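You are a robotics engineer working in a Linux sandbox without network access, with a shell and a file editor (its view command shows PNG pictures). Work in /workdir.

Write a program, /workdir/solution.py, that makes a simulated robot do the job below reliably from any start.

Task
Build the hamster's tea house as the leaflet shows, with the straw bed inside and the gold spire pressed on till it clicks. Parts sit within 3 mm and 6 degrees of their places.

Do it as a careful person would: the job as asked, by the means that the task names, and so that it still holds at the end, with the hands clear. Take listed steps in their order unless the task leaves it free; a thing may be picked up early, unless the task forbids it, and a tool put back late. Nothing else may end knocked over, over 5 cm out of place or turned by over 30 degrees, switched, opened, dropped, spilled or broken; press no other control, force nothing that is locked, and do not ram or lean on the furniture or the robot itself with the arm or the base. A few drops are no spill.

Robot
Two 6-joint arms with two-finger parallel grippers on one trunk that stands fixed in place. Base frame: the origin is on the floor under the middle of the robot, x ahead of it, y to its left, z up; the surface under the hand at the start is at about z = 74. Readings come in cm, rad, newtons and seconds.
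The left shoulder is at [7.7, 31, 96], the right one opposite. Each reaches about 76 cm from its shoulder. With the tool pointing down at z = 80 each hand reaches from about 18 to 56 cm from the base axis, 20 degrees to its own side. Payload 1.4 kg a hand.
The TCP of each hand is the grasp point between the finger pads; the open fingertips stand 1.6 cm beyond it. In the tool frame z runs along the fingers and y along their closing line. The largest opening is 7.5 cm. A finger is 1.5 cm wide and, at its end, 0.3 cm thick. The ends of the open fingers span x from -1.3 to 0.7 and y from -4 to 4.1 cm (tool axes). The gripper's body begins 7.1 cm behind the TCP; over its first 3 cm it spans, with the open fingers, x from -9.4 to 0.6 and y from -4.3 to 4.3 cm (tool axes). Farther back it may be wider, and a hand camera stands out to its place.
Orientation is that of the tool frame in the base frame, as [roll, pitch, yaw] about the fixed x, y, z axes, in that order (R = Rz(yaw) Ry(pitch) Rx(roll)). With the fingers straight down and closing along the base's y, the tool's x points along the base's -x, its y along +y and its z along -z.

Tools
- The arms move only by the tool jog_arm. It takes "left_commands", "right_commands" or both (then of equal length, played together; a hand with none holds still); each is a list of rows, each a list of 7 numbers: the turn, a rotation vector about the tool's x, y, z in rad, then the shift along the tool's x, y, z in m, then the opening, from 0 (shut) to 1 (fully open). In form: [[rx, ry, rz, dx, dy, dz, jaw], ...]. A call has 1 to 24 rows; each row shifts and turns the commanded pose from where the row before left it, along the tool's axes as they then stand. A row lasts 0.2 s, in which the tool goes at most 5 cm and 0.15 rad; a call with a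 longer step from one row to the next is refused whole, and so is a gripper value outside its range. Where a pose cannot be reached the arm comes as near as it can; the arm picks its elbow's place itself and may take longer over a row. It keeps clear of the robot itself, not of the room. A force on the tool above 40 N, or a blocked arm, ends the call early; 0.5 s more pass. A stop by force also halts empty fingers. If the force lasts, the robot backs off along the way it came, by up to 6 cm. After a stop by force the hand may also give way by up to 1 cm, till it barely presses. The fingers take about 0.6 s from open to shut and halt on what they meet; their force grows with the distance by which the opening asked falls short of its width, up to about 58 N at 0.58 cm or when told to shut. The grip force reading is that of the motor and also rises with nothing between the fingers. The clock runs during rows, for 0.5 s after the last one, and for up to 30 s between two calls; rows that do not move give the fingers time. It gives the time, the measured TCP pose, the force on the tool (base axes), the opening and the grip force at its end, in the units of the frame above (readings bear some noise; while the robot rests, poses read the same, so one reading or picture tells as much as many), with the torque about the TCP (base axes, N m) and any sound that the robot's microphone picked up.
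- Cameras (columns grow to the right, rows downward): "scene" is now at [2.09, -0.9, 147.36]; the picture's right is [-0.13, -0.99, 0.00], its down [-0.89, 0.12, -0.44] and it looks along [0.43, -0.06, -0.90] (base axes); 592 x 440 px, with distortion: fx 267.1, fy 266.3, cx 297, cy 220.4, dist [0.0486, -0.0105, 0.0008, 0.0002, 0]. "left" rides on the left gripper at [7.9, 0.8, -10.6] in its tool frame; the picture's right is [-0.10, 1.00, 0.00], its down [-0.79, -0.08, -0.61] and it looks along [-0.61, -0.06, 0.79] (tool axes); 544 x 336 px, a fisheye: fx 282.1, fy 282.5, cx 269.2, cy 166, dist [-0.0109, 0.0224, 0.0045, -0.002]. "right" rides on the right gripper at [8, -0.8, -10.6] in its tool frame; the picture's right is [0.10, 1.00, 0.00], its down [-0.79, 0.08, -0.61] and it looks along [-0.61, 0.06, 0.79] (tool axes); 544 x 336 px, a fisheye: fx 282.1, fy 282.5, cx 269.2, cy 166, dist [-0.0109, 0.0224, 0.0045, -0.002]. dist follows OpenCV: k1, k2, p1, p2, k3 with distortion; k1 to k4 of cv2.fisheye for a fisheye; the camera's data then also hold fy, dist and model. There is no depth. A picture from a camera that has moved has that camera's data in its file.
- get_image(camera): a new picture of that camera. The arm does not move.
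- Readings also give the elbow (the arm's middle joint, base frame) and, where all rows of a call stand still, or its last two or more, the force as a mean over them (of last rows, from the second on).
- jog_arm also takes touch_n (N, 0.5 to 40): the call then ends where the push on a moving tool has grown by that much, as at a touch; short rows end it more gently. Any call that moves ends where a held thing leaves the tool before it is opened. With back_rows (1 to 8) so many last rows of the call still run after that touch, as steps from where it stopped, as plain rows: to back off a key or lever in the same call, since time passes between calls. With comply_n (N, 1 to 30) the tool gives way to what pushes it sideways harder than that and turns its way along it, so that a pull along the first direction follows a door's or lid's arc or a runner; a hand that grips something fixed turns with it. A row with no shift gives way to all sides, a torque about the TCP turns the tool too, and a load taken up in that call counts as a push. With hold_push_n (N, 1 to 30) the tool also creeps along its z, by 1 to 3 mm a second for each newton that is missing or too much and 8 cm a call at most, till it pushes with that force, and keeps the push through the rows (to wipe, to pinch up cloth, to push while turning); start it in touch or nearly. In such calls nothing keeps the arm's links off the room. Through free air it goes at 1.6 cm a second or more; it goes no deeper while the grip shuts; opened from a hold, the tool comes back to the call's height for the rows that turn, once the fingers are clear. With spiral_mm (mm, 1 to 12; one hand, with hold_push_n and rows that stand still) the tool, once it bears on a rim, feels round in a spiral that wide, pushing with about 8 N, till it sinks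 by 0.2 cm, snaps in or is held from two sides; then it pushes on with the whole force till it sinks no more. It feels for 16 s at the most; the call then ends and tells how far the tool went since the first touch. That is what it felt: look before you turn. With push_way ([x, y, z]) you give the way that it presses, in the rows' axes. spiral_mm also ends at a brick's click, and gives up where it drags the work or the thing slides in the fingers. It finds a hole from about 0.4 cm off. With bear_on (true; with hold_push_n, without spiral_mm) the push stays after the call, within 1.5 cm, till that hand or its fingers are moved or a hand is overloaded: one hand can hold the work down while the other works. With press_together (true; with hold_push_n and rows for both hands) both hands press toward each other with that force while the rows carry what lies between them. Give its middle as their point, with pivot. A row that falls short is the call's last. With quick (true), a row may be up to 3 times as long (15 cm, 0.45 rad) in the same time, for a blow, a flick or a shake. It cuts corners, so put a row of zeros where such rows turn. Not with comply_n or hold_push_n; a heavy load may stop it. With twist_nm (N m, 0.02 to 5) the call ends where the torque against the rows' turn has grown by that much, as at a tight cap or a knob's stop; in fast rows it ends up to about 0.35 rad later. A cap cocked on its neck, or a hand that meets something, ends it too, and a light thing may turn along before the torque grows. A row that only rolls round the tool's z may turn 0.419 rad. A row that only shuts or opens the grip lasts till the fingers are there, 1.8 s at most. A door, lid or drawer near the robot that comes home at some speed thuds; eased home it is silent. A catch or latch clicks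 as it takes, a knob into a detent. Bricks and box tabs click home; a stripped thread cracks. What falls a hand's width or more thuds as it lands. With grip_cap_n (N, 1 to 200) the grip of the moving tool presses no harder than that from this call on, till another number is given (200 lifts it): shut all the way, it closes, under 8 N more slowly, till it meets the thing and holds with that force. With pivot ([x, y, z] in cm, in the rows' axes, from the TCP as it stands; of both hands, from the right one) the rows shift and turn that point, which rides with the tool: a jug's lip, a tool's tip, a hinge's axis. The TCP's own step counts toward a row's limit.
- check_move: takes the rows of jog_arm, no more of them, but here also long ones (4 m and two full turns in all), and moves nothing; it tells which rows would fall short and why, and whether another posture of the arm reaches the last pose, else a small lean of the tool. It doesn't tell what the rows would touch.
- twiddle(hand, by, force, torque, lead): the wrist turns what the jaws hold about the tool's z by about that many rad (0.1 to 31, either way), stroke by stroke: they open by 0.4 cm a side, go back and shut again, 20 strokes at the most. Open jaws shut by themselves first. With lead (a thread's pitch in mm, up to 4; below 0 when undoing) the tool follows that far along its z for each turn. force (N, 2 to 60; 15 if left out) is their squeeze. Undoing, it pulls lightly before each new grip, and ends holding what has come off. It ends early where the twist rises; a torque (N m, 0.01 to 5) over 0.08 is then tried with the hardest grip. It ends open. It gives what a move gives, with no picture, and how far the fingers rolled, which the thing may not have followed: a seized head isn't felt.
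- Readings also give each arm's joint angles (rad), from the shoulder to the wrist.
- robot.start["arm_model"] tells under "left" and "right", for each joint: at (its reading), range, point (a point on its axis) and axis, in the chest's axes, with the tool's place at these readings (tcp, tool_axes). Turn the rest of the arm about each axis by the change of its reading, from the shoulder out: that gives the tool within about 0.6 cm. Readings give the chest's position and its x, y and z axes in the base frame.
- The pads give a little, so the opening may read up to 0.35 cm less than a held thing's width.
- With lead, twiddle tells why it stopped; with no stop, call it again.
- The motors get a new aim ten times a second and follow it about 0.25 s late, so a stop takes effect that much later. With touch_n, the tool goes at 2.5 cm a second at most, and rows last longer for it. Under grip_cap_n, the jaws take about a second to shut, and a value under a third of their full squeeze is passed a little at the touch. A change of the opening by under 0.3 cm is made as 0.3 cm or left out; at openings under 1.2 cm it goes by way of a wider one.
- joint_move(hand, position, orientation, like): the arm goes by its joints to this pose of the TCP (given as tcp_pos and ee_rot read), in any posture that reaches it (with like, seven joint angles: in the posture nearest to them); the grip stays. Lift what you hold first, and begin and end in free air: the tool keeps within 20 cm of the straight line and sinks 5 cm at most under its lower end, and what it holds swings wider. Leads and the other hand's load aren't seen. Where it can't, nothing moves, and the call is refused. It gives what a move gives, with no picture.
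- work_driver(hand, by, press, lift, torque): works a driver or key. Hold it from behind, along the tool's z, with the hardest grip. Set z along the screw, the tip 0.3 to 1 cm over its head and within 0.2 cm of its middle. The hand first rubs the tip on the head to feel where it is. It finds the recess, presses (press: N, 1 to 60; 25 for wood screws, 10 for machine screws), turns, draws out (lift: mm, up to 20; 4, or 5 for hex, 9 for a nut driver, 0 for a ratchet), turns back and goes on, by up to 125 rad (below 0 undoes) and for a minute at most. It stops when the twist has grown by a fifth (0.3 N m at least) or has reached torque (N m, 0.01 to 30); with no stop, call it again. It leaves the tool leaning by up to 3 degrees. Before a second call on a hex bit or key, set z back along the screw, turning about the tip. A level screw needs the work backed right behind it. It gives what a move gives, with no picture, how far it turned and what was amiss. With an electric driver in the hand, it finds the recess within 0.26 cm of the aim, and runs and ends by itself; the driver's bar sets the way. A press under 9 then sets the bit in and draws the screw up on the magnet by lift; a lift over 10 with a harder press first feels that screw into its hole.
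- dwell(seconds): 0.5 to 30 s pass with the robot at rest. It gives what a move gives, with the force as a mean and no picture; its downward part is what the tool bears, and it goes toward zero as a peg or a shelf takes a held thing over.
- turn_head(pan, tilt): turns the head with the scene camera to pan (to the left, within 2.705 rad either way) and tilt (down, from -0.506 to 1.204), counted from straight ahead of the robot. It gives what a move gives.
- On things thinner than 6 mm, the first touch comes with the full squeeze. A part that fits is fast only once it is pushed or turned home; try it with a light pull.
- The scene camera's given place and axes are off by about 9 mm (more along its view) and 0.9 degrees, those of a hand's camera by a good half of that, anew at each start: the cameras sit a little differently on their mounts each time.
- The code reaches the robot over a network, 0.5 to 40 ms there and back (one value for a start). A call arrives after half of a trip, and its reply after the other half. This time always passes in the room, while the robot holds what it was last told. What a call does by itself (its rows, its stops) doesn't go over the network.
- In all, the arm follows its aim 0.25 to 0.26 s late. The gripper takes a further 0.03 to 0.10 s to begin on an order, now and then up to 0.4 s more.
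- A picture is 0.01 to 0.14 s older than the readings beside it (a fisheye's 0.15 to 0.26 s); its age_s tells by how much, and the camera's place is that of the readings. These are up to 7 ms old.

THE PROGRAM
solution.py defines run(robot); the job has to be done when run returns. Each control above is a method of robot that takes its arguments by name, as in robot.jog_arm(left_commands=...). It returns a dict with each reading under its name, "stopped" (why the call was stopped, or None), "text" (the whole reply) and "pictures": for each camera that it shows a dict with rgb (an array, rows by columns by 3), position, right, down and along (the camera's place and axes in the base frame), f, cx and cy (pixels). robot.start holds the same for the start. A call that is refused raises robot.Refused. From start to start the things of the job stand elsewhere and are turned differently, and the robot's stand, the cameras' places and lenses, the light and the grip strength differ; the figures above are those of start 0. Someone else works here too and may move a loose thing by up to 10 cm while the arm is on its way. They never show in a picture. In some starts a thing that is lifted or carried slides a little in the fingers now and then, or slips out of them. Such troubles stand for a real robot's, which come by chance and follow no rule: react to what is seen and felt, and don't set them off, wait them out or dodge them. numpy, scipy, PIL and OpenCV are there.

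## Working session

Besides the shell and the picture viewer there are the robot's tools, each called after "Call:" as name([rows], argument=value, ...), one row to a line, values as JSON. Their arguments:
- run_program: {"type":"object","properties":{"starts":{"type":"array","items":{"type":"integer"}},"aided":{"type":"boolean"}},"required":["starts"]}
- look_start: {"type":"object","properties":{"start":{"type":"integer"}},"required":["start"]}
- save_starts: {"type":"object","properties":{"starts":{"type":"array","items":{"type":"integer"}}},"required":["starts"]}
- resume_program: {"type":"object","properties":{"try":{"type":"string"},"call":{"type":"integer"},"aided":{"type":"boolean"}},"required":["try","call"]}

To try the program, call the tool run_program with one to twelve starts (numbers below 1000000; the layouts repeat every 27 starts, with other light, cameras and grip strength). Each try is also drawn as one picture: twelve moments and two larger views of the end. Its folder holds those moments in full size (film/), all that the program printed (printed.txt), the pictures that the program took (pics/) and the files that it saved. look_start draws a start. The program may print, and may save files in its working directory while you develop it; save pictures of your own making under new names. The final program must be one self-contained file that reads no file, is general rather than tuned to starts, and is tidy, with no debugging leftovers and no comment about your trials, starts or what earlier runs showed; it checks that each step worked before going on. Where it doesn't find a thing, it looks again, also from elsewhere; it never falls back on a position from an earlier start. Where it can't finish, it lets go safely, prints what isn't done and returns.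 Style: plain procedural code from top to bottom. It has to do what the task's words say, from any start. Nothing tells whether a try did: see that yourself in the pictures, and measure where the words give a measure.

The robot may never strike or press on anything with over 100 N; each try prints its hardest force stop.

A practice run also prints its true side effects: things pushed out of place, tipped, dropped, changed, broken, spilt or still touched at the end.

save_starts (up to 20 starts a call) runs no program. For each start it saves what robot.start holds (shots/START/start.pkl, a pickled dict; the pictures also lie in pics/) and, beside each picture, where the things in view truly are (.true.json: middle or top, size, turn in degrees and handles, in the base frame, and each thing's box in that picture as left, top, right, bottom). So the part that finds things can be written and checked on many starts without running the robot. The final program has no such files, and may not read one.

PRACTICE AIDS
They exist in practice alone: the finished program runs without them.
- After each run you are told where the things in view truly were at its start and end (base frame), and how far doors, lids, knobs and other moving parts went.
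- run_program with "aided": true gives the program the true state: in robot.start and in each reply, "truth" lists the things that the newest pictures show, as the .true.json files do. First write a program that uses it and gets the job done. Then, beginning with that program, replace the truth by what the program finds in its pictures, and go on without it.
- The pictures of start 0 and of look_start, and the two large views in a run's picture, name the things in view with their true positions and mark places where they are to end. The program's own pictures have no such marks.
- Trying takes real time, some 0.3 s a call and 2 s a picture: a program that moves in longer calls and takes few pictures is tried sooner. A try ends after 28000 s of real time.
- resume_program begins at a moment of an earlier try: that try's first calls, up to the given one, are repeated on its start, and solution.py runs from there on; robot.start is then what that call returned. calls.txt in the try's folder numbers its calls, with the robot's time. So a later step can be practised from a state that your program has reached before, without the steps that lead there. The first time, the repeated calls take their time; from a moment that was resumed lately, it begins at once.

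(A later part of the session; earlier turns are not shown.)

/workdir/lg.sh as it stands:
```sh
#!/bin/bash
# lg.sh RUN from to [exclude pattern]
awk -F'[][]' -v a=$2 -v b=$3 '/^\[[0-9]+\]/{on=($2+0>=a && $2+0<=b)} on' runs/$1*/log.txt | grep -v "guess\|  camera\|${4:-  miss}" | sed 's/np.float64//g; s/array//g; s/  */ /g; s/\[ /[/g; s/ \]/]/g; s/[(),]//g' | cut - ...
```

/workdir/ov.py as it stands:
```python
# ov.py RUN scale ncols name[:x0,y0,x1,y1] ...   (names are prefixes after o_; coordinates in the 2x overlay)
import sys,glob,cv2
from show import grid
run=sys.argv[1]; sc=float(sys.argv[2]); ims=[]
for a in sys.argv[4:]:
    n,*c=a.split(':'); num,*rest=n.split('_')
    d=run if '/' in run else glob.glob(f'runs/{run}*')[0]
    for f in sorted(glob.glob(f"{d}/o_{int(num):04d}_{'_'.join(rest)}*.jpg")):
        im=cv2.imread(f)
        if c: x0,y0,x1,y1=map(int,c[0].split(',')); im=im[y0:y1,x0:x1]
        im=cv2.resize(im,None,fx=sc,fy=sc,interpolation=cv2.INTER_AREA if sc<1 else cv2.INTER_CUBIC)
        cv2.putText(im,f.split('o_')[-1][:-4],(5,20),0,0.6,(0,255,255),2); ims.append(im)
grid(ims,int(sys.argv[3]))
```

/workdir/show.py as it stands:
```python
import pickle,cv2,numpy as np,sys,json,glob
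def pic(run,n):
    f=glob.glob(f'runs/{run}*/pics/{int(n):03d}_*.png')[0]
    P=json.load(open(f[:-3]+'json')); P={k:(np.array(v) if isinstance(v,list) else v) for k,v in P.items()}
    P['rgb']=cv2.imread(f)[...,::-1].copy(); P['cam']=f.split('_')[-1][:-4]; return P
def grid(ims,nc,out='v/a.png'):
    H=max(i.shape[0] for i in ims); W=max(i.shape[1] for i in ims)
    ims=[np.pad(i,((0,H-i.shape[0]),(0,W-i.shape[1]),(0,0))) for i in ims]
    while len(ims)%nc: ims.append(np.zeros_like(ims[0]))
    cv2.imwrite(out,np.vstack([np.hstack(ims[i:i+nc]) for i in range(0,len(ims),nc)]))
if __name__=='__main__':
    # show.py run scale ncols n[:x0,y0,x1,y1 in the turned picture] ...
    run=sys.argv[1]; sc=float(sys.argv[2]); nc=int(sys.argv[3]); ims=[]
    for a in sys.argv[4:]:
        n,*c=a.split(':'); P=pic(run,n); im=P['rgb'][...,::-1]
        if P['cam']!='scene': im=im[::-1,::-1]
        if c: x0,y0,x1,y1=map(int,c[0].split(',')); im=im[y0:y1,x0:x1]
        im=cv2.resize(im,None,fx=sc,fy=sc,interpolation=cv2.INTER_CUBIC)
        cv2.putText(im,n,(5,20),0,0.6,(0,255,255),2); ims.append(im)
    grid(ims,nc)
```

```bash
cd /workdir; grep -n "=====\|plan \|TROUBLE\|hemmed\|lowered\|placed" runs/031_start129/log.txt | cut -c1-220 | tail -32; grep -n "=====\|plan \|TROUBLE\|hemmed" runs/031_start78/log.txt | cut -c1-220 | tail -22
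```

```text
630:[339] placed 0.66 [-0.02  0.01  0.01  0.11 -0.11  0.25]
631:[339] ===== step 5 wall robot t 424.30 real 583.36 cpu 59.30
632:[339] plan left 2.86 open 2.56 lean 30.00 t [-8.2  24.62  6.5 ] r [110.4 110.4 -29.6] to t [ 1.5 -5.4  3.2] r [ 0.  0. 90.] (5.2, 2)
742:[407] lowered -0.10 [-0.02 -0.03  0.1  -0.36  0.29 -0.01]
759:[413] placed 0.80 [ 0.01 -0.01  0.01  0.11  0.    0.19]
760:[413] ===== step 6 wall robot t 514.70 real 722.54 cpu 68.38
761:[413] plan left 1.53 open 2.56 lean 22.50 t [-8.2  33.37  6.52] r [-114.9  114.9   22.9] to t [1.5 5.4 3.2] r [ -0.  -0. -90.] (5.2, 2)
889:[482] lowered -0.15 [ 0.13 -0.01  0.15 -0.56 -1.29 -0.21]
909:[488] placed 0.80 [ 0.01  0.    0.01 -0.05  0.09 -0.02]
910:[488] ===== step 7 wall robot t 598.60 real 859.41 cpu 77.64
911:[488] plan left 2.01 open 2.56 lean 22.50 t [-0.8  21.63  6.52] r [114.9 114.9 -22.9] to t [-2.7  0.   3.2] r [0. 0. 0.] (5.2, 2)
1019:[550] lowered -0.02 [-0.07 -0.18  0.02 -1.19 -0.89 -0.46]
1036:[556] placed 0.88 [-0.01 -0.05  0.03  0.   -0.07 -0.06]
1037:[556] ===== step 8 wall robot t 683.20 real 993.91 cpu 87.60
1038:[556] plan left 18.96 open 2.56 lean 22.50 t [ 5.2  33.02  6.52] r [-114.9 -114.9  -22.9] to t [-0.8 21.5  0. ] r [0. 0. 0.] (1.0, 0.0)
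1120:[601] lowered 0.05 [ 0.01  0.13 -0.05  0.59 -0.43  0.08]
1127:[607] placed 0.85 [-0.04  0.08 -0.01 -0.08  0.19  0.05]
1128:[607] plan left 11.71 open 2.56 lean 52.42 t [-0.78 21.69  6.42] r [ 95.8 -96.1  47.4] to t [5.7 0.  5.7] r [0. 0. 0.] (2.7, 4.5)
1231:[668] lowered -0.17 [ 0.1  -0.14  0.17 -1.12 -0.39  0.02]
1261:[674] placed 0.45 [ 0.05 -0.05 -2.52  0.76  0.5   0.33]
1291:[678] placed 0.26 [-0.05 -0.01 -2.9   0.03 -0.69 -0.03]
1292:[678] TROUBLE the wall has not stayed in its place
1293:[678] plan left 10.96 open 2.56 lean 67.53 t [ 5.83 -1.24 10.43] r [ 85.3  86.  -57.7] to t [5.7 0.  3.2] r [0. 0. 0.] (5.2, 2)
1474:[759] TROUBLE the wall is nowhere to be seen
1657:[832] TROUBLE the wall is nowhere to be seen
1701:[845] TROUBLE there is no way to grip the wall
1883:[917] TROUBLE the wall is nowhere to be seen
2070:[990] TROUBLE the wall is nowhere to be seen
2253:[1063] TROUBLE the wall is nowhere to be seen
2438:[1136] TROUBLE the wall is nowhere to be seen
2449:    plan = approach(part, seats)
2459:[1139] ===== end robot t 1612.80 real 1891.01 cpu 230.08
885:[488] plan left 1.32 open 2.56 lean 15.00 t [-0.8  21.59  6.54] r [119.3 119.3 -15.7] to t [-2.7  0.   3.2] r [0. 0. 0.] (5.2, 2)
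1020:[565] ===== step 8 wall robot t 747.90 real 1028.40 cpu 97.48
1021:[565] plan left 2.40 open 2.56 lean 30.00 t [ 5.2  30.17  6.5 ] r [110.4 110.4 -29.6] to t [5.7 0.  3.2] r [0. 0. 0.] (5.2, 2)
1152:[636] ===== step 9 railing robot t 829.30 real 1149.37 cpu 105.65
1153:[636] plan right 0.94 open 2.80 lean 15.00 t [ -2.5  -32.36   3.73] r [119.3 119.3 -15.7] to t [-6.7  5.   0.2] r [  0.   0. 180.] (1.0, 0)
1225:[683] ===== step 10 railing robot t 899.40 real 1224.15 cpu 112.58
1226:[683] plan right 2.03 open 2.80 lean 0.00 t [ -8.   -32.5    3.75] r [127.3 127.3   0. ] to t [-6.7 -5.   0.2] r [  0.   0. 180.] (1.0, 0)
1322:[741] ===== step 11 wide roof robot t 976.70 real 1332.69 cpu 122.27
1323:[741] plan right -0.39 open 6.20 lean 15.29 t [  5.97 -19.91   3.13] r [ -0.6 164.7  -0.8] to t [1.5  0.   7.75] r [0. 0. 0.] (1.0, 0)
1398:[784] ===== step 12 storey robot t 1035.60 real 1425.80 cpu 132.12
1399:[784] plan right -0.00 open 7.20 lean 3.91 t [ -2.78 -41.59   1.69] r [-116.1 -133.2   -3.3] to t [1.51 0.08 8.92] r [-0.2 -0.  90.3] (1.7, 0)
1489:[834] ===== step 13 pointed roof robot t 1100.30 real 1547.89 cpu 142.09
1545:[857] TROUBLE there is no way to grip the pointed roof
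1618:[889] TROUBLE there is no way to grip the pointed roof
1692:[921] TROUBLE there is no way to grip the pointed roof
1761:[953] TROUBLE there is no way to grip the pointed roof
1818:[980] TROUBLE there is no way to grip the pointed roof
1875:[1007] TROUBLE there is no way to grip the pointed roof
1950:[1039] TROUBLE there is no way to grip the pointed roof
2025:[1071] TROUBLE there is no way to grip the pointed roof
2036:    plan = approach(part, seats)
2042:[1073] ===== end robot t 1511.60 real 1948.62 cpu 217.46
```

```bash
cd /workdir; ./lg.sh 031_start129 607 700 'miss \|widen\|follow' 200 | head -90; python3 ov.py 031_start129 0.7 3 668_0 668_1 674_0 674_1 678_0 678_1
```

```text
[607] look ['left' 0.91 [-0.02 0.03 0.  0.03 0.11 0.08] 'right' 0.73 [-0.  0.  0.  0.  0.  0.01]]
[607] part wall 0.85 [0.04 -0.08 0.01 0.08 -0.19 -0.05] t [-0.76 21.42 0.01] r [0.1 -0.2 -0.1]
[607] placed 0.85 [-0.04 0.08 -0.01 -0.08 0.19 0.05]
[607] plan left 11.71 open 2.56 lean 52.42 t [-0.78 21.69 6.42] r [95.8 -96.1 47.4] to t [5.7 0. 5.7] r [0. 0. 0.] 2.7 4.5
[613] look ['left' 0.88 [0.17 0.32 0.21 -1.04 -0.98 0.35]]
[613] part wall 0.67 [-0.01 0.01 0. -0.05 -0.06 0.07] t [-0.77 21.43 0.01] r [0. -0.3 0.]
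[616] look ['left' 0.87 [-0.02 -0.03 0.01 -0.02 0.  -0.13]]
[616] part wall 0.75 [0. -0. 0. 0.01 -0.09 -0.01] t [-0.76 21.43 0.01] r [0. -0.3 0.]
[621] gap 0.31 force 35.90
[624] watch t [-8.23 -4.69 23.9] r [-19.2 145.9 5.7]
[629] look ['left' 0.79 [-0.09 -0.05 -0.2  0.34 0.21 -0.06] 'right' 0.79 [-0.1  0.09 0.01 -0.06 -0.04 -0.28]]
[629] part wall 0.67 [-0. -0. -0.1 -0.11 -0.32 0.05] t [5.36 -0.2 11.26] r [0.4 -0.7 -0.7]
[629] line up True 0 [0.34 0.2 -1.46 -0.42 0.69 0.72]
[637] look ['left' 0.8 [-0.  -0.02 0.  -0.  -0.04 0.1] 'right' 0.8 [-0.01 0.01 0.01 -0.03 -0.  -0.04]]
[637] part wall 0.71 [-0.07 0. -0.03 0. 0.37 -0.03] t [5.52 0.13 9.75] r [-0.9 0.5 0.1]
[637] line up True 1 [0.18 -0.13 0.05 0.94 -0.47 -0.09]
[642] look ['left' 0.8 [0.03 0.1  -0.01 0.04 -0.03 0.07] 'right' 0.78 [-0.01 0.01 0.  -0.01 -0.  -0.01]]
[642] part wall 0.69 [-0.02 -0. -0.03 -0.02 0.23 -0.02] t [5.6 0.03 9.66] r [-0.7 0.1 0.]
[642] line up True 2 [0.1 -0.03 0.14 0.72 -0.07 -0.02]
[642] line up False 0 [0.21 -0.04 -0.81 0.64 -0.6 -0.02]
[651] look ['left' 0.76 [-0.04 -0.11 0.03 -0.06 -0.  -0.1] 'right' 0.8 [-0.  0.  0.01 -0.01 0.  -0.01]]
[651] part wall 0.52 [-0. -0. -0.01 -0.05 0.07 0.04] t [5.71 -0.09 8.91] r [-0.2 -0.2 -0.2]
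[651] line up False 1 [0.1 0.07 -0.06 0.08 -0.37 0.22]
[656] look ['left' 0.78 [0.03 0.03 -0.03 0.05 0.03 0.06] 'right' 0.79 [-0.  0.01 -0.  -0.01 0.  -0.01]]
[656] part wall 0.54 [0. -0. -0.01 -0.03 -0.07 0.04] t [5.79 0. 8.72] r [0.2 -0.3 -0.2]
[656] line up False 2 [0.01 -0.02 0.13 -0.32 -0.23 0.2]
[656] lower 3.02 [-0.09 -0. -3.02 -0.24 0.3 0.2] F [1.3 0.3 -0.7]
[657] lower 3.00 [-0.07 0.06 -3. -0.24 0.3 0.2] F [1.9 -0.3 0.1]
[658] lower 2.79 [0.07 0.1 -2.79 -0.35 0.02 0.34] F [7.3 -0.3 -0.4]
[659] lower 2.23 [0.23 -0.14 -2.23 -0.96 -0.38 0.14] F [4.5 -0.6 -0.4]
[660] lower 1.76 [0.06 -0.05 -1.76 -0.81 0.18 0.11] F [3.0 0.6 1.3]
[661] lower 1.39 [-0.14 0.03 -1.39 -0.64 0.92 0.07] F [0.4 0.4 2.0]
[662] lower 0.77 [0.04 -0.06 -0.77 -0.86 0.29 0.08] F [-1.0 -0.2 1.4]
[663] lower 0.67 [0.02 -0.05 -0.67 -0.87 0.29 0.2] F [-3.8 0.2 1.5]
[664] lower 0.41 [0.07 -0.01 -0.41 -0.86 0.04 0.23] F [-0.7 0.3 1.5]
[665] lower -0.23 [0.17 -0.06 0.23 -0.91 -0.38 0.14] F [-2.6 -0.4 2.6]
[668] look ['left' 0.76 [0.05 0.08 0.  0.02 0.07 0.13] 'right' 0.78 [0.01 0.  -0.  0.01 -0.03 0.]]
[668] part wall 0.76 [-0. -0. 0.04 0.01 -0.13 -0.02] t [5.6 0.14 5.53] r [1.1 0.4 -0.]
[668] lowered -0.17 [0.1 -0.14 0.17 -1.12 -0.39 0.02]
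[674] look ['left' 0.79 [-0.04 -0.02 -0.01 -0.06 -0.04 -0.1] 'right' 0.77 [-0.  0.01 -0.01 -0.01 -0.02 -0.01]]
[674] part wall 0.35 [-0.01 0.02 -0.01 -0.17 -0.03 -0.01] t [5.69 0.02 1.19] r [-0.2 -0. -0.]
[674] stuck at 4.50 0.30 4.51
[674] stuck at 4.10 0.35 4.10
[674] stuck at 3.70 0.30 3.70
[674] stuck at 3.30 0.30 3.29
[674] stuck at 2.90 0.33 2.89
[674] stuck at 2.50 0.45 2.52
[674] stuck at 2.10 0.37 2.13
[674] stuck at 1.70 0.35 1.70
[674] stuck at 1.30 0.39 1.22
[674] stuck at 0.90 0.49 0.83
[674] stuck at 0.50 0.45 0.69
[674] placed 0.45 [0.05 -0.05 -2.52 0.76 0.5 0.33]
[678] look ['left' 0.79 [0.04 0.02 -0.03 -0.03 0.01 0.04] 'right' 0.73 [-0.  0.  -0.  -0.  -0.  -0.01]]
[678] part wall 0.13 [-0.01 -0.01 -0.02 0.09 0. 0.07] t [5.69 -0.01 1.18] r [0.1 0. 0.1]
[678] stuck at 4.50 0.20 4.50
[678] stuck at 4.10 0.21 4.10
[678] stuck at 3.70 0.23 3.68
[678] stuck at 3.30 0.23 3.30
[678] stuck at 2.90 0.26 2.90
[678] stuck at 2.50 0.21 2.55
[678] stuck at 2.10 0.30 2.09
[678] stuck at 1.70 0.13 1.72
[678] stuck at 1.30 0.12 1.17
[678] stuck at 0.90 0.33 0.84
[678] stuck at 0.50 0.27 0.65
[678] placed 0.26 [-0.05 -0.01 -2.9 0.03 -0.69 -0.03]
[678] TROUBLE the wall has not stayed in its place
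[678] plan left 10.96 open 2.56 lean 67.53 t [5.83 -1.24 10.43] r [85.3 86. -57.7] to t [5.7 0. 3.2] r [0. 0. 0.] 5.2 2
[685] look ['left' 0.43 [-0.12 -0.01 -0.07 -0.25 -0.18 -0.11]]
[685] part wall 0.17 [0.01 -0.03 -0. 0.12 0.82 -0.38] t [5.75 -0.02 4.1] r [0.1 1.5 -0.4]
[685] find wall 0.00 t [5.75 -0.02 4.1] r [0.1 1.5 -0.4]
[687] find wall 0.21 t [-17.44 -17.29 1.45] r [-119.4 15.5 119.4]
[692] look ['right' 0.81 [0.14 -0.01 -0.04 -0.32 -0.07 -0.23]]
[692] find wall 0.34 t [-11.56 -45.09 -0.89] r [-66.6 51.2 74.8]
[697] look ['right' 0.68 [-0.01 0.04 -0.03 0.01 0.  0.25]]
[697] find wall 0.41 t [9.91 5.72 0.18] r [-2.3 89.9 2.4]
```

View /workdir/v/a.png

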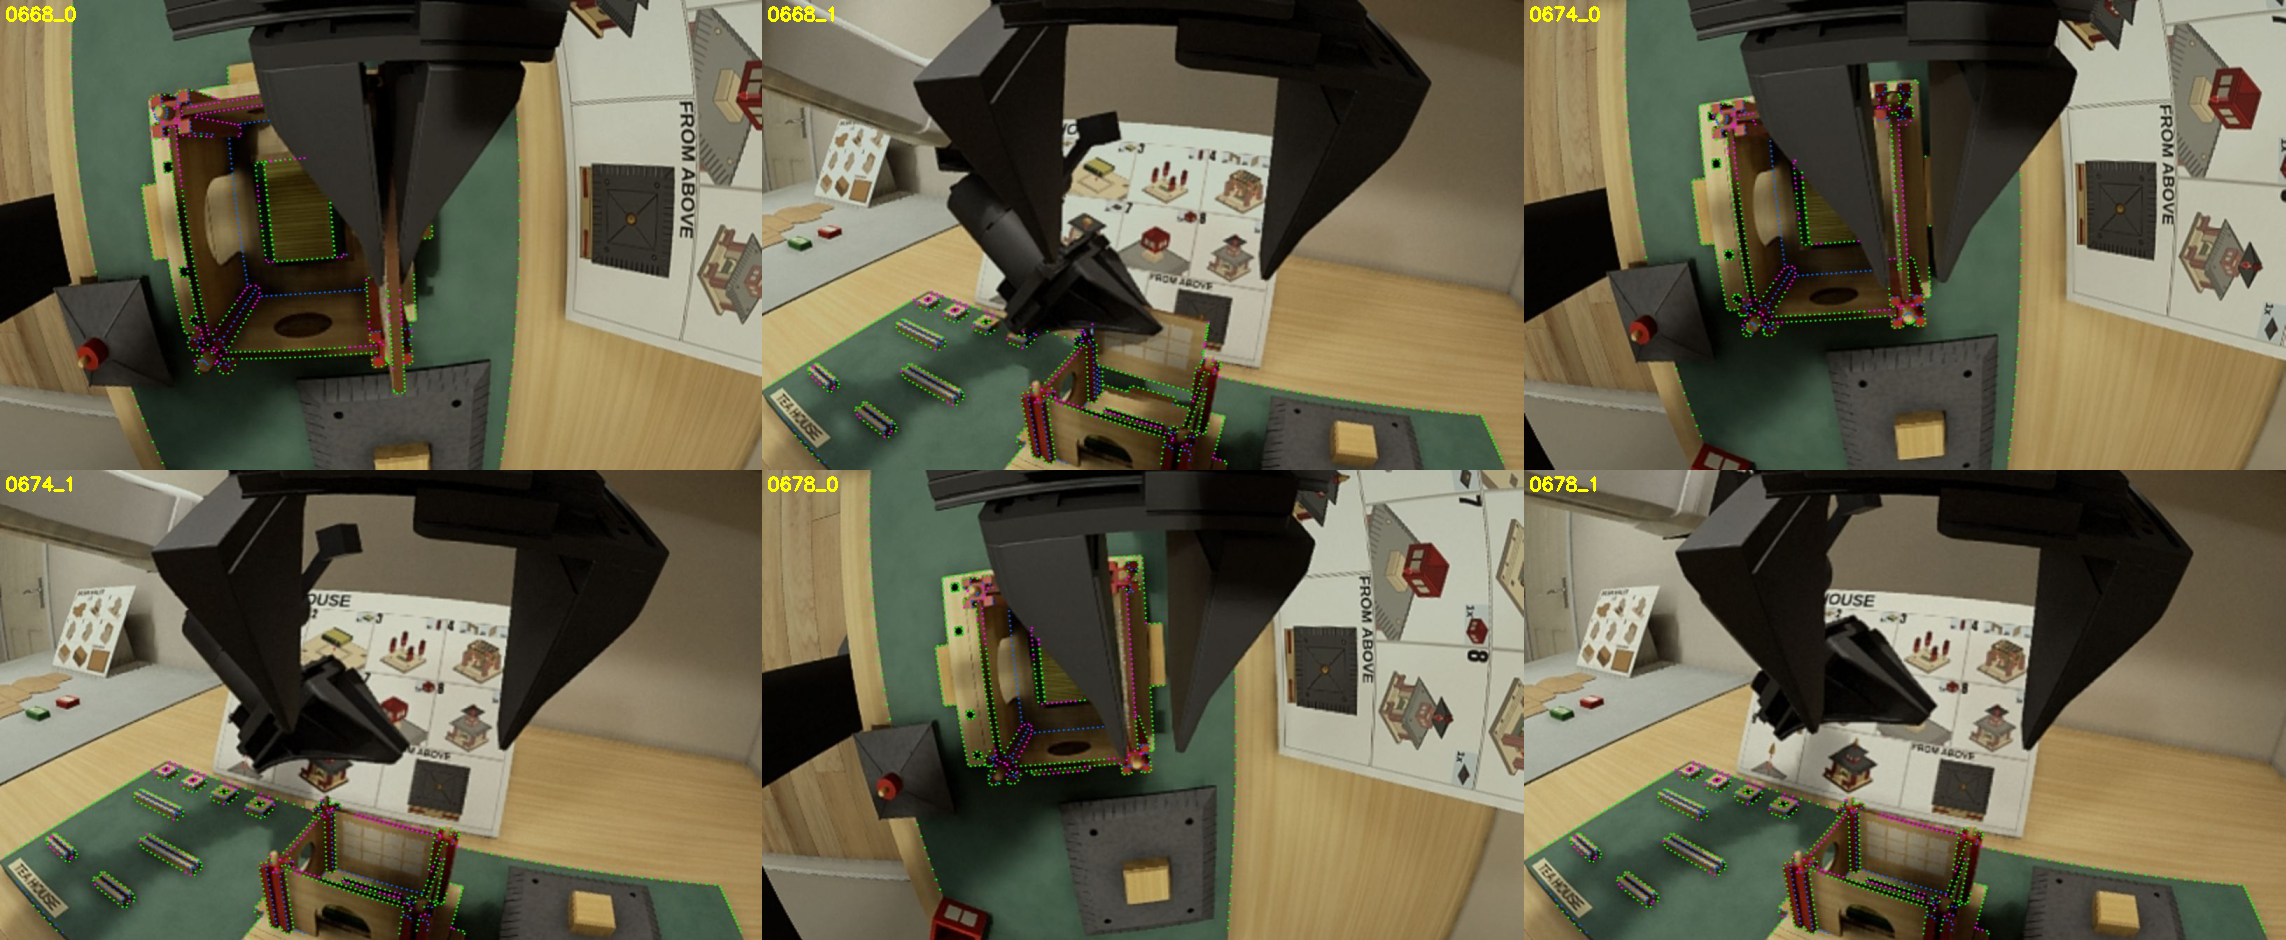

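```bash
cd /workdir; python3 ov.py 031_start129 3 2 674_1:360,420,660,600 678_1:360,420,660,600 674_0:440,100,740,480 678_0:440,100,740,480; cat src/p2_vis.py
```

```text
# ---------------------------------------------------------------- solids and rays

ANY, GREEN, WOOD, RED, DARK, GREY, GOLD, STRAW, BROWN, MOSS, WHITE, HAND = range(12)


def box(x0, x1, y0, y1, z0, z1):
    return np.array([[x, y, z] for x in (x0, x1) for y in (y0, y1) for z in (z0, z1)], float)


def stack(*levels, at=(0, 0)):
    """Corners of a solid with rectangular sections (half x, half y, z)."""
    return np.array([[at[0] + i * a, at[1] + j * b, z] for a, b, z in levels for i in (-1, 1) for j in (-1, 1)], float)


def lathe(*levels, at=(0, 0), n=16):
    """Corners of a solid with round sections (radius, z)."""
    turn = (np.arange(n) + 0.5) * 2 * np.pi / n
    return np.array([[at[0] + r * np.cos(a), at[1] + r * np.sin(a), z] for r, z in levels for a in turn])


def shape(pieces):
    """Planes and edges of convex pieces (corners, colour); a colour may be given per axis."""
    planes, colours, edges, sides, first = [], [], [], [], 0
    for corners, colour in pieces:
        hull = ConvexHull(corners)
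        eq = hull.equations
        face = np.argmax(np.abs(eq[:, None] - eq[None]).max(2) < 1e-4, axis=1)
        own = eq[np.unique(face)]
        planes.append(own)
        colours.append(np.broadcast_to(colour, 3)[np.abs(own[:, :3]).argmax(1)])
        for i, near in enumerate(hull.neighbors):
            for k, j in enumerate(near):
                if face[i] < face[j]:
                    edges.append(np.delete(hull.simplices[i], k) + first)
                    sides.append([eq[i, :3], eq[j, :3]])
        first += len(corners)
    return dict(points=np.vstack([corners for corners, _ in pieces]), edges=np.array(edges), sides=np.array(sides),
                planes=planes, colours=colours, faces=np.vstack(planes), first=np.cumsum([0] + [len(p) for p in planes[:-1]]),
                lo=np.array([c.min(0) for c, _ in pieces]), hi=np.array([c.max(0) for c, _ in pieces]))


def outside(model, points):
    """How far at least each point lies outside a model."""
    beyond = points @ model['faces'][:, :3].T + model['faces'][:, 3]
    return np.maximum.reduceat(beyond, model['first'], axis=1).min(1)


def skin(model, spacing):
    """Points spread over a model's edges and faces."""
    points = [np.linspace(a, b, int(np.linalg.norm(b - a) / spacing) + 2) for a, b in model['points'][model['edges']]]
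    for lo, hi, planes in zip(model['lo'], model['hi'], model['planes']):
        grid = np.meshgrid(*[np.linspace(a, b, int((b - a) / spacing) + 2) for a, b in zip(lo, hi)])
        grid = np.stack(grid, -1).reshape(-1, 3)
        depth = (grid @ planes[:, :3].T + planes[:, 3]).max(1)
        points.append(grid[(depth < 1e-6) & (depth > -0.7 * spacing)])
    points = np.vstack(points)
    return points[np.unique(np.round(points / (0.6 * spacing)), axis=0, return_index=True)[1]]


def node(R=None, t=(0, 0, 0), model=None, parent=None):
    """A thing or a camera with its pose, in the board's frame or in its parent's."""
    return dict(R=np.eye(3) if R is None else np.array(R), t=np.array(t, float), model=model, parent=parent)


def world(thing):
    own = thing['R'], thing['t']
    return own if thing['parent'] is None else chain(world(thing['parent']), own)


def attach(thing, parent):
    """Makes a thing ride on another, or on none, without moving it."""
    thing['R'], thing['t'] = world(thing) if parent is None else chain(undo(world(parent)), world(thing))
    thing['parent'] = parent


def slab(eye, rays, lo, hi):
    """Which rays pass through which boxes."""
    with np.errstate(divide='ignore', invalid='ignore'):
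        a, b = (lo - eye)[None] / rays[:, None], (hi - eye)[None] / rays[:, None]
    return np.maximum(np.minimum(a, b).max(2), 0) <= np.maximum(a, b).min(2)


def cast(things, eye, rays):
    """Distance, colour, normal and thing's number of what each ray meets first."""
    far, colour = np.full(len(rays), 1e3), np.zeros(len(rays), int)
    normal, which = np.zeros((len(rays), 3)), np.full(len(rays), -1)
    for number, thing in enumerate(things):
        R, t = world(thing)
        m, e, d = thing['model'], (eye - t) @ R, rays @ R
        near = np.flatnonzero(slab(e, d, m['lo'].min(0)[None], m['hi'].max(0)[None])[:, 0])
        through = slab(e, d[near], m['lo'], m['hi'])
        for k in np.flatnonzero(through.any(0)):
            i, planes = near[through[:, k]], m['planes'][k]
            slope = d[i] @ planes[:, :3].T + 1e-12
            reach = -(planes[:, :3] @ e + planes[:, 3]) / slope
            enter = np.where(slope < 0, reach, -1e9)
            face, dist = enter.argmax(1), enter.max(1)
            hit = (dist > 0) & (dist <= np.where(slope > 0, reach, 1e9).min(1)) & (dist < far[i])
            i, face = i[hit], face[hit]
            far[i], colour[i], which[i] = dist[hit], m['colours'][k][face], number
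            normal[i] = planes[face, :3] @ R.T
    return far, colour, normal, which


# ---------------------------------------------------------------- cameras and colours

def bend(lens, angle):
    """Picture radius, in focal lengths, of a ray at this angle from the camera's axis."""
    k = lens['dist']
    if lens['model'] == 'fisheye':
        return angle * (1 + k[0] * angle ** 2 + k[1] * angle ** 4 + k[2] * angle ** 6 + k[3] * angle ** 8)
    r = np.tan(np.minimum(angle, 1.1))
    return r * (1 + k[0] * r ** 2 + k[1] * r ** 4)


def project(view, points):
    R, t = world(view)
    local, lens = (points - t) @ R, view['lens']
    r = np.hypot(local[..., 0], local[..., 1]) + 1e-9
    scale = bend(lens, np.minimum(np.arctan2(r, local[..., 2]), 1.5)) / r
    return local[..., :2] * scale[..., None] * [lens['f'], lens['fy']] + [lens['cx'], lens['cy']]


def rays_of(view, pixels):
    lens = view['lens']
    flat = (np.asarray(pixels, float) - [lens['cx'], lens['cy']]) / [lens['f'], lens['fy']]
    r = np.hypot(flat[..., 0], flat[..., 1]) + 1e-9
    table = np.linspace(0, 1.5 if lens['model'] == 'fisheye' else 1.1, 600)
    angle = np.interp(r, bend(lens, table), table)
    local = np.concatenate([flat * (np.sin(angle) / r)[..., None], np.cos(angle)[..., None]], -1)
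    return local @ world(view)[0].T


def inside(view, pixels, margin=3):
    rows, columns = view['rgb'].shape[:2]
    return ((pixels >= margin) & (pixels <= [columns - 1 - margin, rows - 1 - margin])).all(-1)


def lookup(image, pixels):
    pixels = pixels.astype(np.float32)
    return cv2.remap(image, pixels[..., 0], pixels[..., 1], cv2.INTER_LINEAR, borderMode=cv2.BORDER_REPLICATE)


def ramp(value, zero, one):
    return np.clip((value - zero) / (one - zero), 0, 1)


def colour_maps(rgb):
    """How well each pixel fits each of the kit's colours, from 0 to 1."""
    r, g, b = np.moveaxis(cv2.GaussianBlur(rgb, (0, 0), 0.7), 2, 0)
    warm, blue, light = np.log((r + 8) / (g + 8)), np.log((b + 8) / (g + 8)), np.maximum(r, g)
    maps = np.zeros((HAND + 1,) + r.shape, np.float32)
    maps[GREEN] = ramp(warm, -0.07, -0.18) * ramp(blue, -0.62, -0.45)
    maps[WOOD] = ramp(warm, -0.06, 0.03) * ramp(warm, 0.62, 0.42) * ramp(blue, -0.12, -0.25) * ramp(light, 35, 75)
    maps[RED] = ramp(warm, 0.5, 0.9)
    maps[DARK] = ramp(light, 100, 45) * (1 - maps[GREEN])
    maps[GREY] = ramp(np.abs(warm - 0.04), 0.25, 0.13) * ramp(np.abs(blue), 0.35, 0.2) * ramp(light, 190, 150)
    maps[GOLD] = ramp(-blue - warm, 0.4, 0.68) * np.maximum(ramp(warm, 0.1, 0.2), ramp(blue, -0.7, -1.05)) * ramp(warm, 0.8, 0.6)
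    maps[STRAW] = ramp(blue, -0.45, -0.65) * ramp(warm + 0.35 * blue, -0.04, -0.12) * ramp(warm, -0.25, -0.12)
    maps[BROWN] = ramp(warm, 0.3, 0.5) * ramp(warm, 1.2, 0.9)
    maps[MOSS] = ramp(warm, -0.15, -0.35) * ramp(blue, -0.35, -0.55)
    maps[WHITE] = ramp(blue, -0.22, -0.12) * ramp(light, 100, 140)
    maps[HAND] = ramp(light, 105, 70) * ramp(warm, -0.25, -0.1) * ramp(warm, 0.7, 0.5)
    return maps


# ---------------------------------------------------------------- fitting edges

def outline(view, things, wanted, spacing=4.0):
    """Points on the visible edges of the wanted things, with their normals in the picture and the colours beside them."""
    eye, parts = world(view)[1], []
    for number, thing in enumerate(things):
        if not any(thing is w for w in wanted):
            continue
        R, t = world(thing)
        m = thing['model']
        a, b = (m['points'][m['edges'][:, k]] @ R.T + t for k in (0, 1))
        facing = np.einsum('ekc,ec->ek', m['sides'] @ R.T, eye - a) > 0
        sharp = (m['sides'][:, 0] * m['sides'][:, 1]).sum(1) < 0.88
        seen = np.flatnonzero(facing.any(1) & (sharp | ~facing.all(1)))
        curve = project(view, a[seen, None] + (b - a)[seen, None] * np.linspace(0, 1, 5)[:, None])
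        length = np.linalg.norm(np.diff(curve, axis=1), axis=2).sum(1)
        count = np.where(length > 1.5, np.clip(np.round(length / spacing), 1, 60), 0).astype(int)
        edge = np.repeat(seen, count)
        share = (np.arange(count.sum()) - np.repeat(np.cumsum(count) - count, count) + 0.5) / np.repeat(count, count)
        parts.append((a[edge] + (b - a)[edge] * share[:, None], (b - a)[edge], np.full(len(edge), number), edge, share))
    point, along, number, edge, share = (np.concatenate(column) for column in zip(*parts))
    pixel = project(view, point)
    tangent = project(view, point + along * 1e-3) - pixel
    tangent /= np.linalg.norm(tangent, axis=1)[:, None] + 1e-12
    lines = dict(point=point, number=number, edge=edge, share=share, pixel=pixel, normal=tangent[:, ::-1] * [1, -1])
    lines = {key: value[inside(view, pixel, 4)] for key, value in lines.items()}
    steps = np.array([-0.4, 0.4, -1.8, 1.8, -4.5, 4.5])
    probes = lines['pixel'][:, None] + lines['normal'][:, None] * steps[:, None]
    far, colour, normal, which = cast(things, eye, rays_of(view, probes.reshape(-1, 2)))
    far, colour, which = (v.reshape(-1, 6) for v in (far, colour, which))
    normal = normal.reshape(-1, 6, 3)
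    depth = np.linalg.norm(lines['point'] - eye, axis=1)[:, None]
    own = (which[:, :2] == lines['number'][:, None]) & (np.abs(far[:, :2] - depth) < 0.25 + 0.01 * depth)
    differ = ((colour[:, 0] != colour[:, 1]) | ((normal[:, 0] * normal[:, 1]).sum(1) < 0.88)
              | (np.abs(far[:, 0] - far[:, 1]) > 0.5))
    keep = own.any(1) & (far[:, :2] > depth - 0.6).all(1) & differ & (colour[:, :2] == colour[:, 2:4]).all(1)
    keep &= (colour != HAND).all(1) | (own & (colour[:, :2] == HAND)).any(1)
    lines['colour'] = colour[:, :2]
    return {key: value[keep] for key, value in lines.items()}


def edge_scores(view, lines, reach):
    """For each line, how much each half-pixel step along it looks like its edge, and the edge's finer place there."""
    steps = np.arange(-2 * reach - 4, 2 * reach + 5) / 2
    normal = lines['normal'][:, None]
    pixels = lines['pixel'][:, None] + normal * steps[:, None]
    profile = sum(lookup(view['rgb'], pixels + normal[..., ::-1] * [k, -k]) for k in (-1, 0, 1)) / 3
    profile = gaussian_filter1d(profile, 1.0, axis=1)
    slope = np.linalg.norm(profile[:, 2:] - profile[:, :-2], axis=2)
    before, here, after = slope[:, 2:-4], slope[:, 3:-3], slope[:, 4:-2]
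    finer = steps[4:-4] + 0.25 * np.clip((before - after) / np.minimum(before - 2 * here + after, -1e-6), -1, 1)
    strength = ramp(here / (profile[:, 4:-4].max(2) + 25), 0.03, 0.16) * (here >= before) * (here > after)
    change = np.zeros_like(here)
    for colour in range(1, HAND + 1):
        for side, sign in ((0, 1), (1, -1)):
            i = np.flatnonzero(lines['colour'][:, side] == colour)
            if len(i):
                fits = lookup(view['maps'][colour], pixels[i])
                change[i] += sign * (fits[:, :-8] - fits[:, 8:])
    change[(lines['colour'] != ANY).all(1)] *= 0.65
    change[lines['colour'][:, 0] == lines['colour'][:, 1]] = 0.15
    return strength * np.clip(change, 0, 1) * inside(view, pixels[:, 4:-4], 2), finer


def leeway(shift, turn):
    """The spread of a pose that may be off by so many cm and degrees along each axis."""
    return np.diag(np.r_[np.broadcast_to(shift, 3), np.radians(np.broadcast_to(turn, 3))])


def loosen(thing, spread, pivot):
    """Lets a fit move a thing within a spread round a pivot, both given in its parent's frame."""
    thing['prior'], thing['step'] = (thing['R'], thing['t'], np.array(pivot, float), spread), np.zeros(6)
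    thing['cover'] = spread @ spread.T
    return thing


def set_step(thing, step):
    R, t, pivot, spread = thing['prior']
    move = spread @ step
    turn = rotm(move[3:])
    thing['step'], thing['R'], thing['t'] = step, turn @ R, pivot + turn @ (t - pivot) + move[:3]


def carries(carrier, thing):
    return thing is not None and (thing is carrier or carries(carrier, thing['parent']))


def line_slopes(view, things, lines, free):
    """How far each line's edge moves in the picture for a step of each free thing."""
    pull = np.stack([((project(view, lines['point'] + 1e-3 * axis) - lines['pixel']) * lines['normal']).sum(1)
                     for axis in np.eye(3)], 1) * 1e3
    blocks = []
    for mover in free:
        R, t = world(mover['parent'] or node())
        _, _, pivot, spread = mover['prior']
        sign = np.array([carries(mover, thing) for thing in things], float)[lines['number']] - carries(mover, view)
        lever = lines['point'] - t - R @ (pivot + spread[:3] @ mover['step'])
        blocks.append(sign[:, None] * np.hstack([pull @ R, np.cross(lever, pull) @ R]) @ spread)
    return np.hstack(blocks)


def gather(jobs, free, reach, spacing):
    """Edge evidence of all jobs (view, things in it, things to use)."""
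    found = []
    for job, (view, things, wanted) in enumerate(jobs):
        lines = outline(view, things, wanted, spacing)
        if len(lines['point']):
            lines['score'], lines['finer'] = edge_scores(view, lines, reach)
            lines['slopes'] = line_slopes(view, things, lines, free)
            lines['job'] = np.full(len(lines['point']), job)
            found.append(lines)
    return {key: np.concatenate([lines[key] for lines in found]) for key in found[0]} if found else None


def search(lines, start, reach):
    """The step that brings most lines onto edges, by narrowing random trials."""
    dice = np.random.default_rng(0)
    pick = dice.permutation(np.flatnonzero(lines['colour'][:, 0] != lines['colour'][:, 1]))[:500]
    if len(pick) < 6:
        return np.zeros_like(start)
    slopes, rows = lines['slopes'][pick], np.arange(len(pick))
    size = len(start)
    mean = np.zeros(size)
    cover = np.linalg.inv(np.eye(size) + slopes.T @ slopes / len(pick) / (0.45 * reach) ** 2)
    for blur in np.geomspace(max(reach / 5, 1.5), 1.0, 6):
        smooth = np.pad(gaussian_filter1d(lines['score'][pick], 2 * blur, axis=1, mode='constant'), ((0, 0), (1, 1)))
        smooth = np.minimum(smooth * 5 * blur, 1)
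        trials = mean + dice.standard_normal((900, size)) @ np.linalg.cholesky(cover + 1e-9 * np.eye(size)).T
        at = np.clip(np.round(2 * (trials @ slopes.T + reach)) + 1, 0, smooth.shape[1] - 1).astype(int)
        merit = smooth[rows, at].mean(1) - 0.004 * ((trials + start) ** 2).sum(1)
        best = trials[np.argsort(-merit)[:45]]
        mean, cover = best.mean(0), 1.2 * np.cov(best.T) + 0.03 * cover
    return mean


def settle(lines, start, step, widths):
    """Weighted least squares onto the nearest good edge of each line."""
    slopes, rows = lines['slopes'], np.arange(len(lines['slopes']))
    for width in widths:
        miss = lines['finer'] - (slopes @ step)[:, None]
        weight = lines['score'] / (1 + (miss / width) ** 2) ** 2
        best = weight.argmax(1)
        weight = weight[rows, best] / max(width, 0.8) ** 2
        firm = slopes.T @ (slopes * weight[:, None]) + np.eye(len(start))
        step = np.linalg.solve(firm, slopes.T @ (weight * lines['finer'][rows, best]) - start)
    lines['miss'] = lines['finer'][rows, best] - slopes @ step
    lines['weight'] = weight
    lines['met'] = (lines['score'][rows, best] > 0.2) & (np.abs(lines['miss']) < 1.2)
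    lines['clear'] = lines['colour'][:, 0] != lines['colour'][:, 1]
    return step, firm


def fit(jobs, free, reach=12, spacing=4.0):
    """Moves the free things till the models' edges lie on the pictures'. Gives the lines of the last round."""
    lines = None
    for span in [r for r in (reach, reach // 2) if r > 5] + [4, 3]:
        lines = gather(jobs, free, span, spacing if span < 5 else 1.5 * spacing)
        if lines is None:
            break
        start = np.concatenate([thing['step'] for thing in free])
        step = search(lines, start, span) if span > 5 else np.zeros_like(start)
        step, firm = settle(lines, start, step, (2.5, 2, 1.5, 1.5) if span > 3 else (1.2, 1.0, 0.8, 0.8))
        cover = np.linalg.inv(firm)
        for k, thing in enumerate(free):
            set_step(thing, (start + step)[6 * k:6 * k + 6])
            thing['cover'] = thing['prior'][3] @ cover[6 * k:6 * k + 6, 6 * k:6 * k + 6] @ thing['prior'][3].T
    return lines
```

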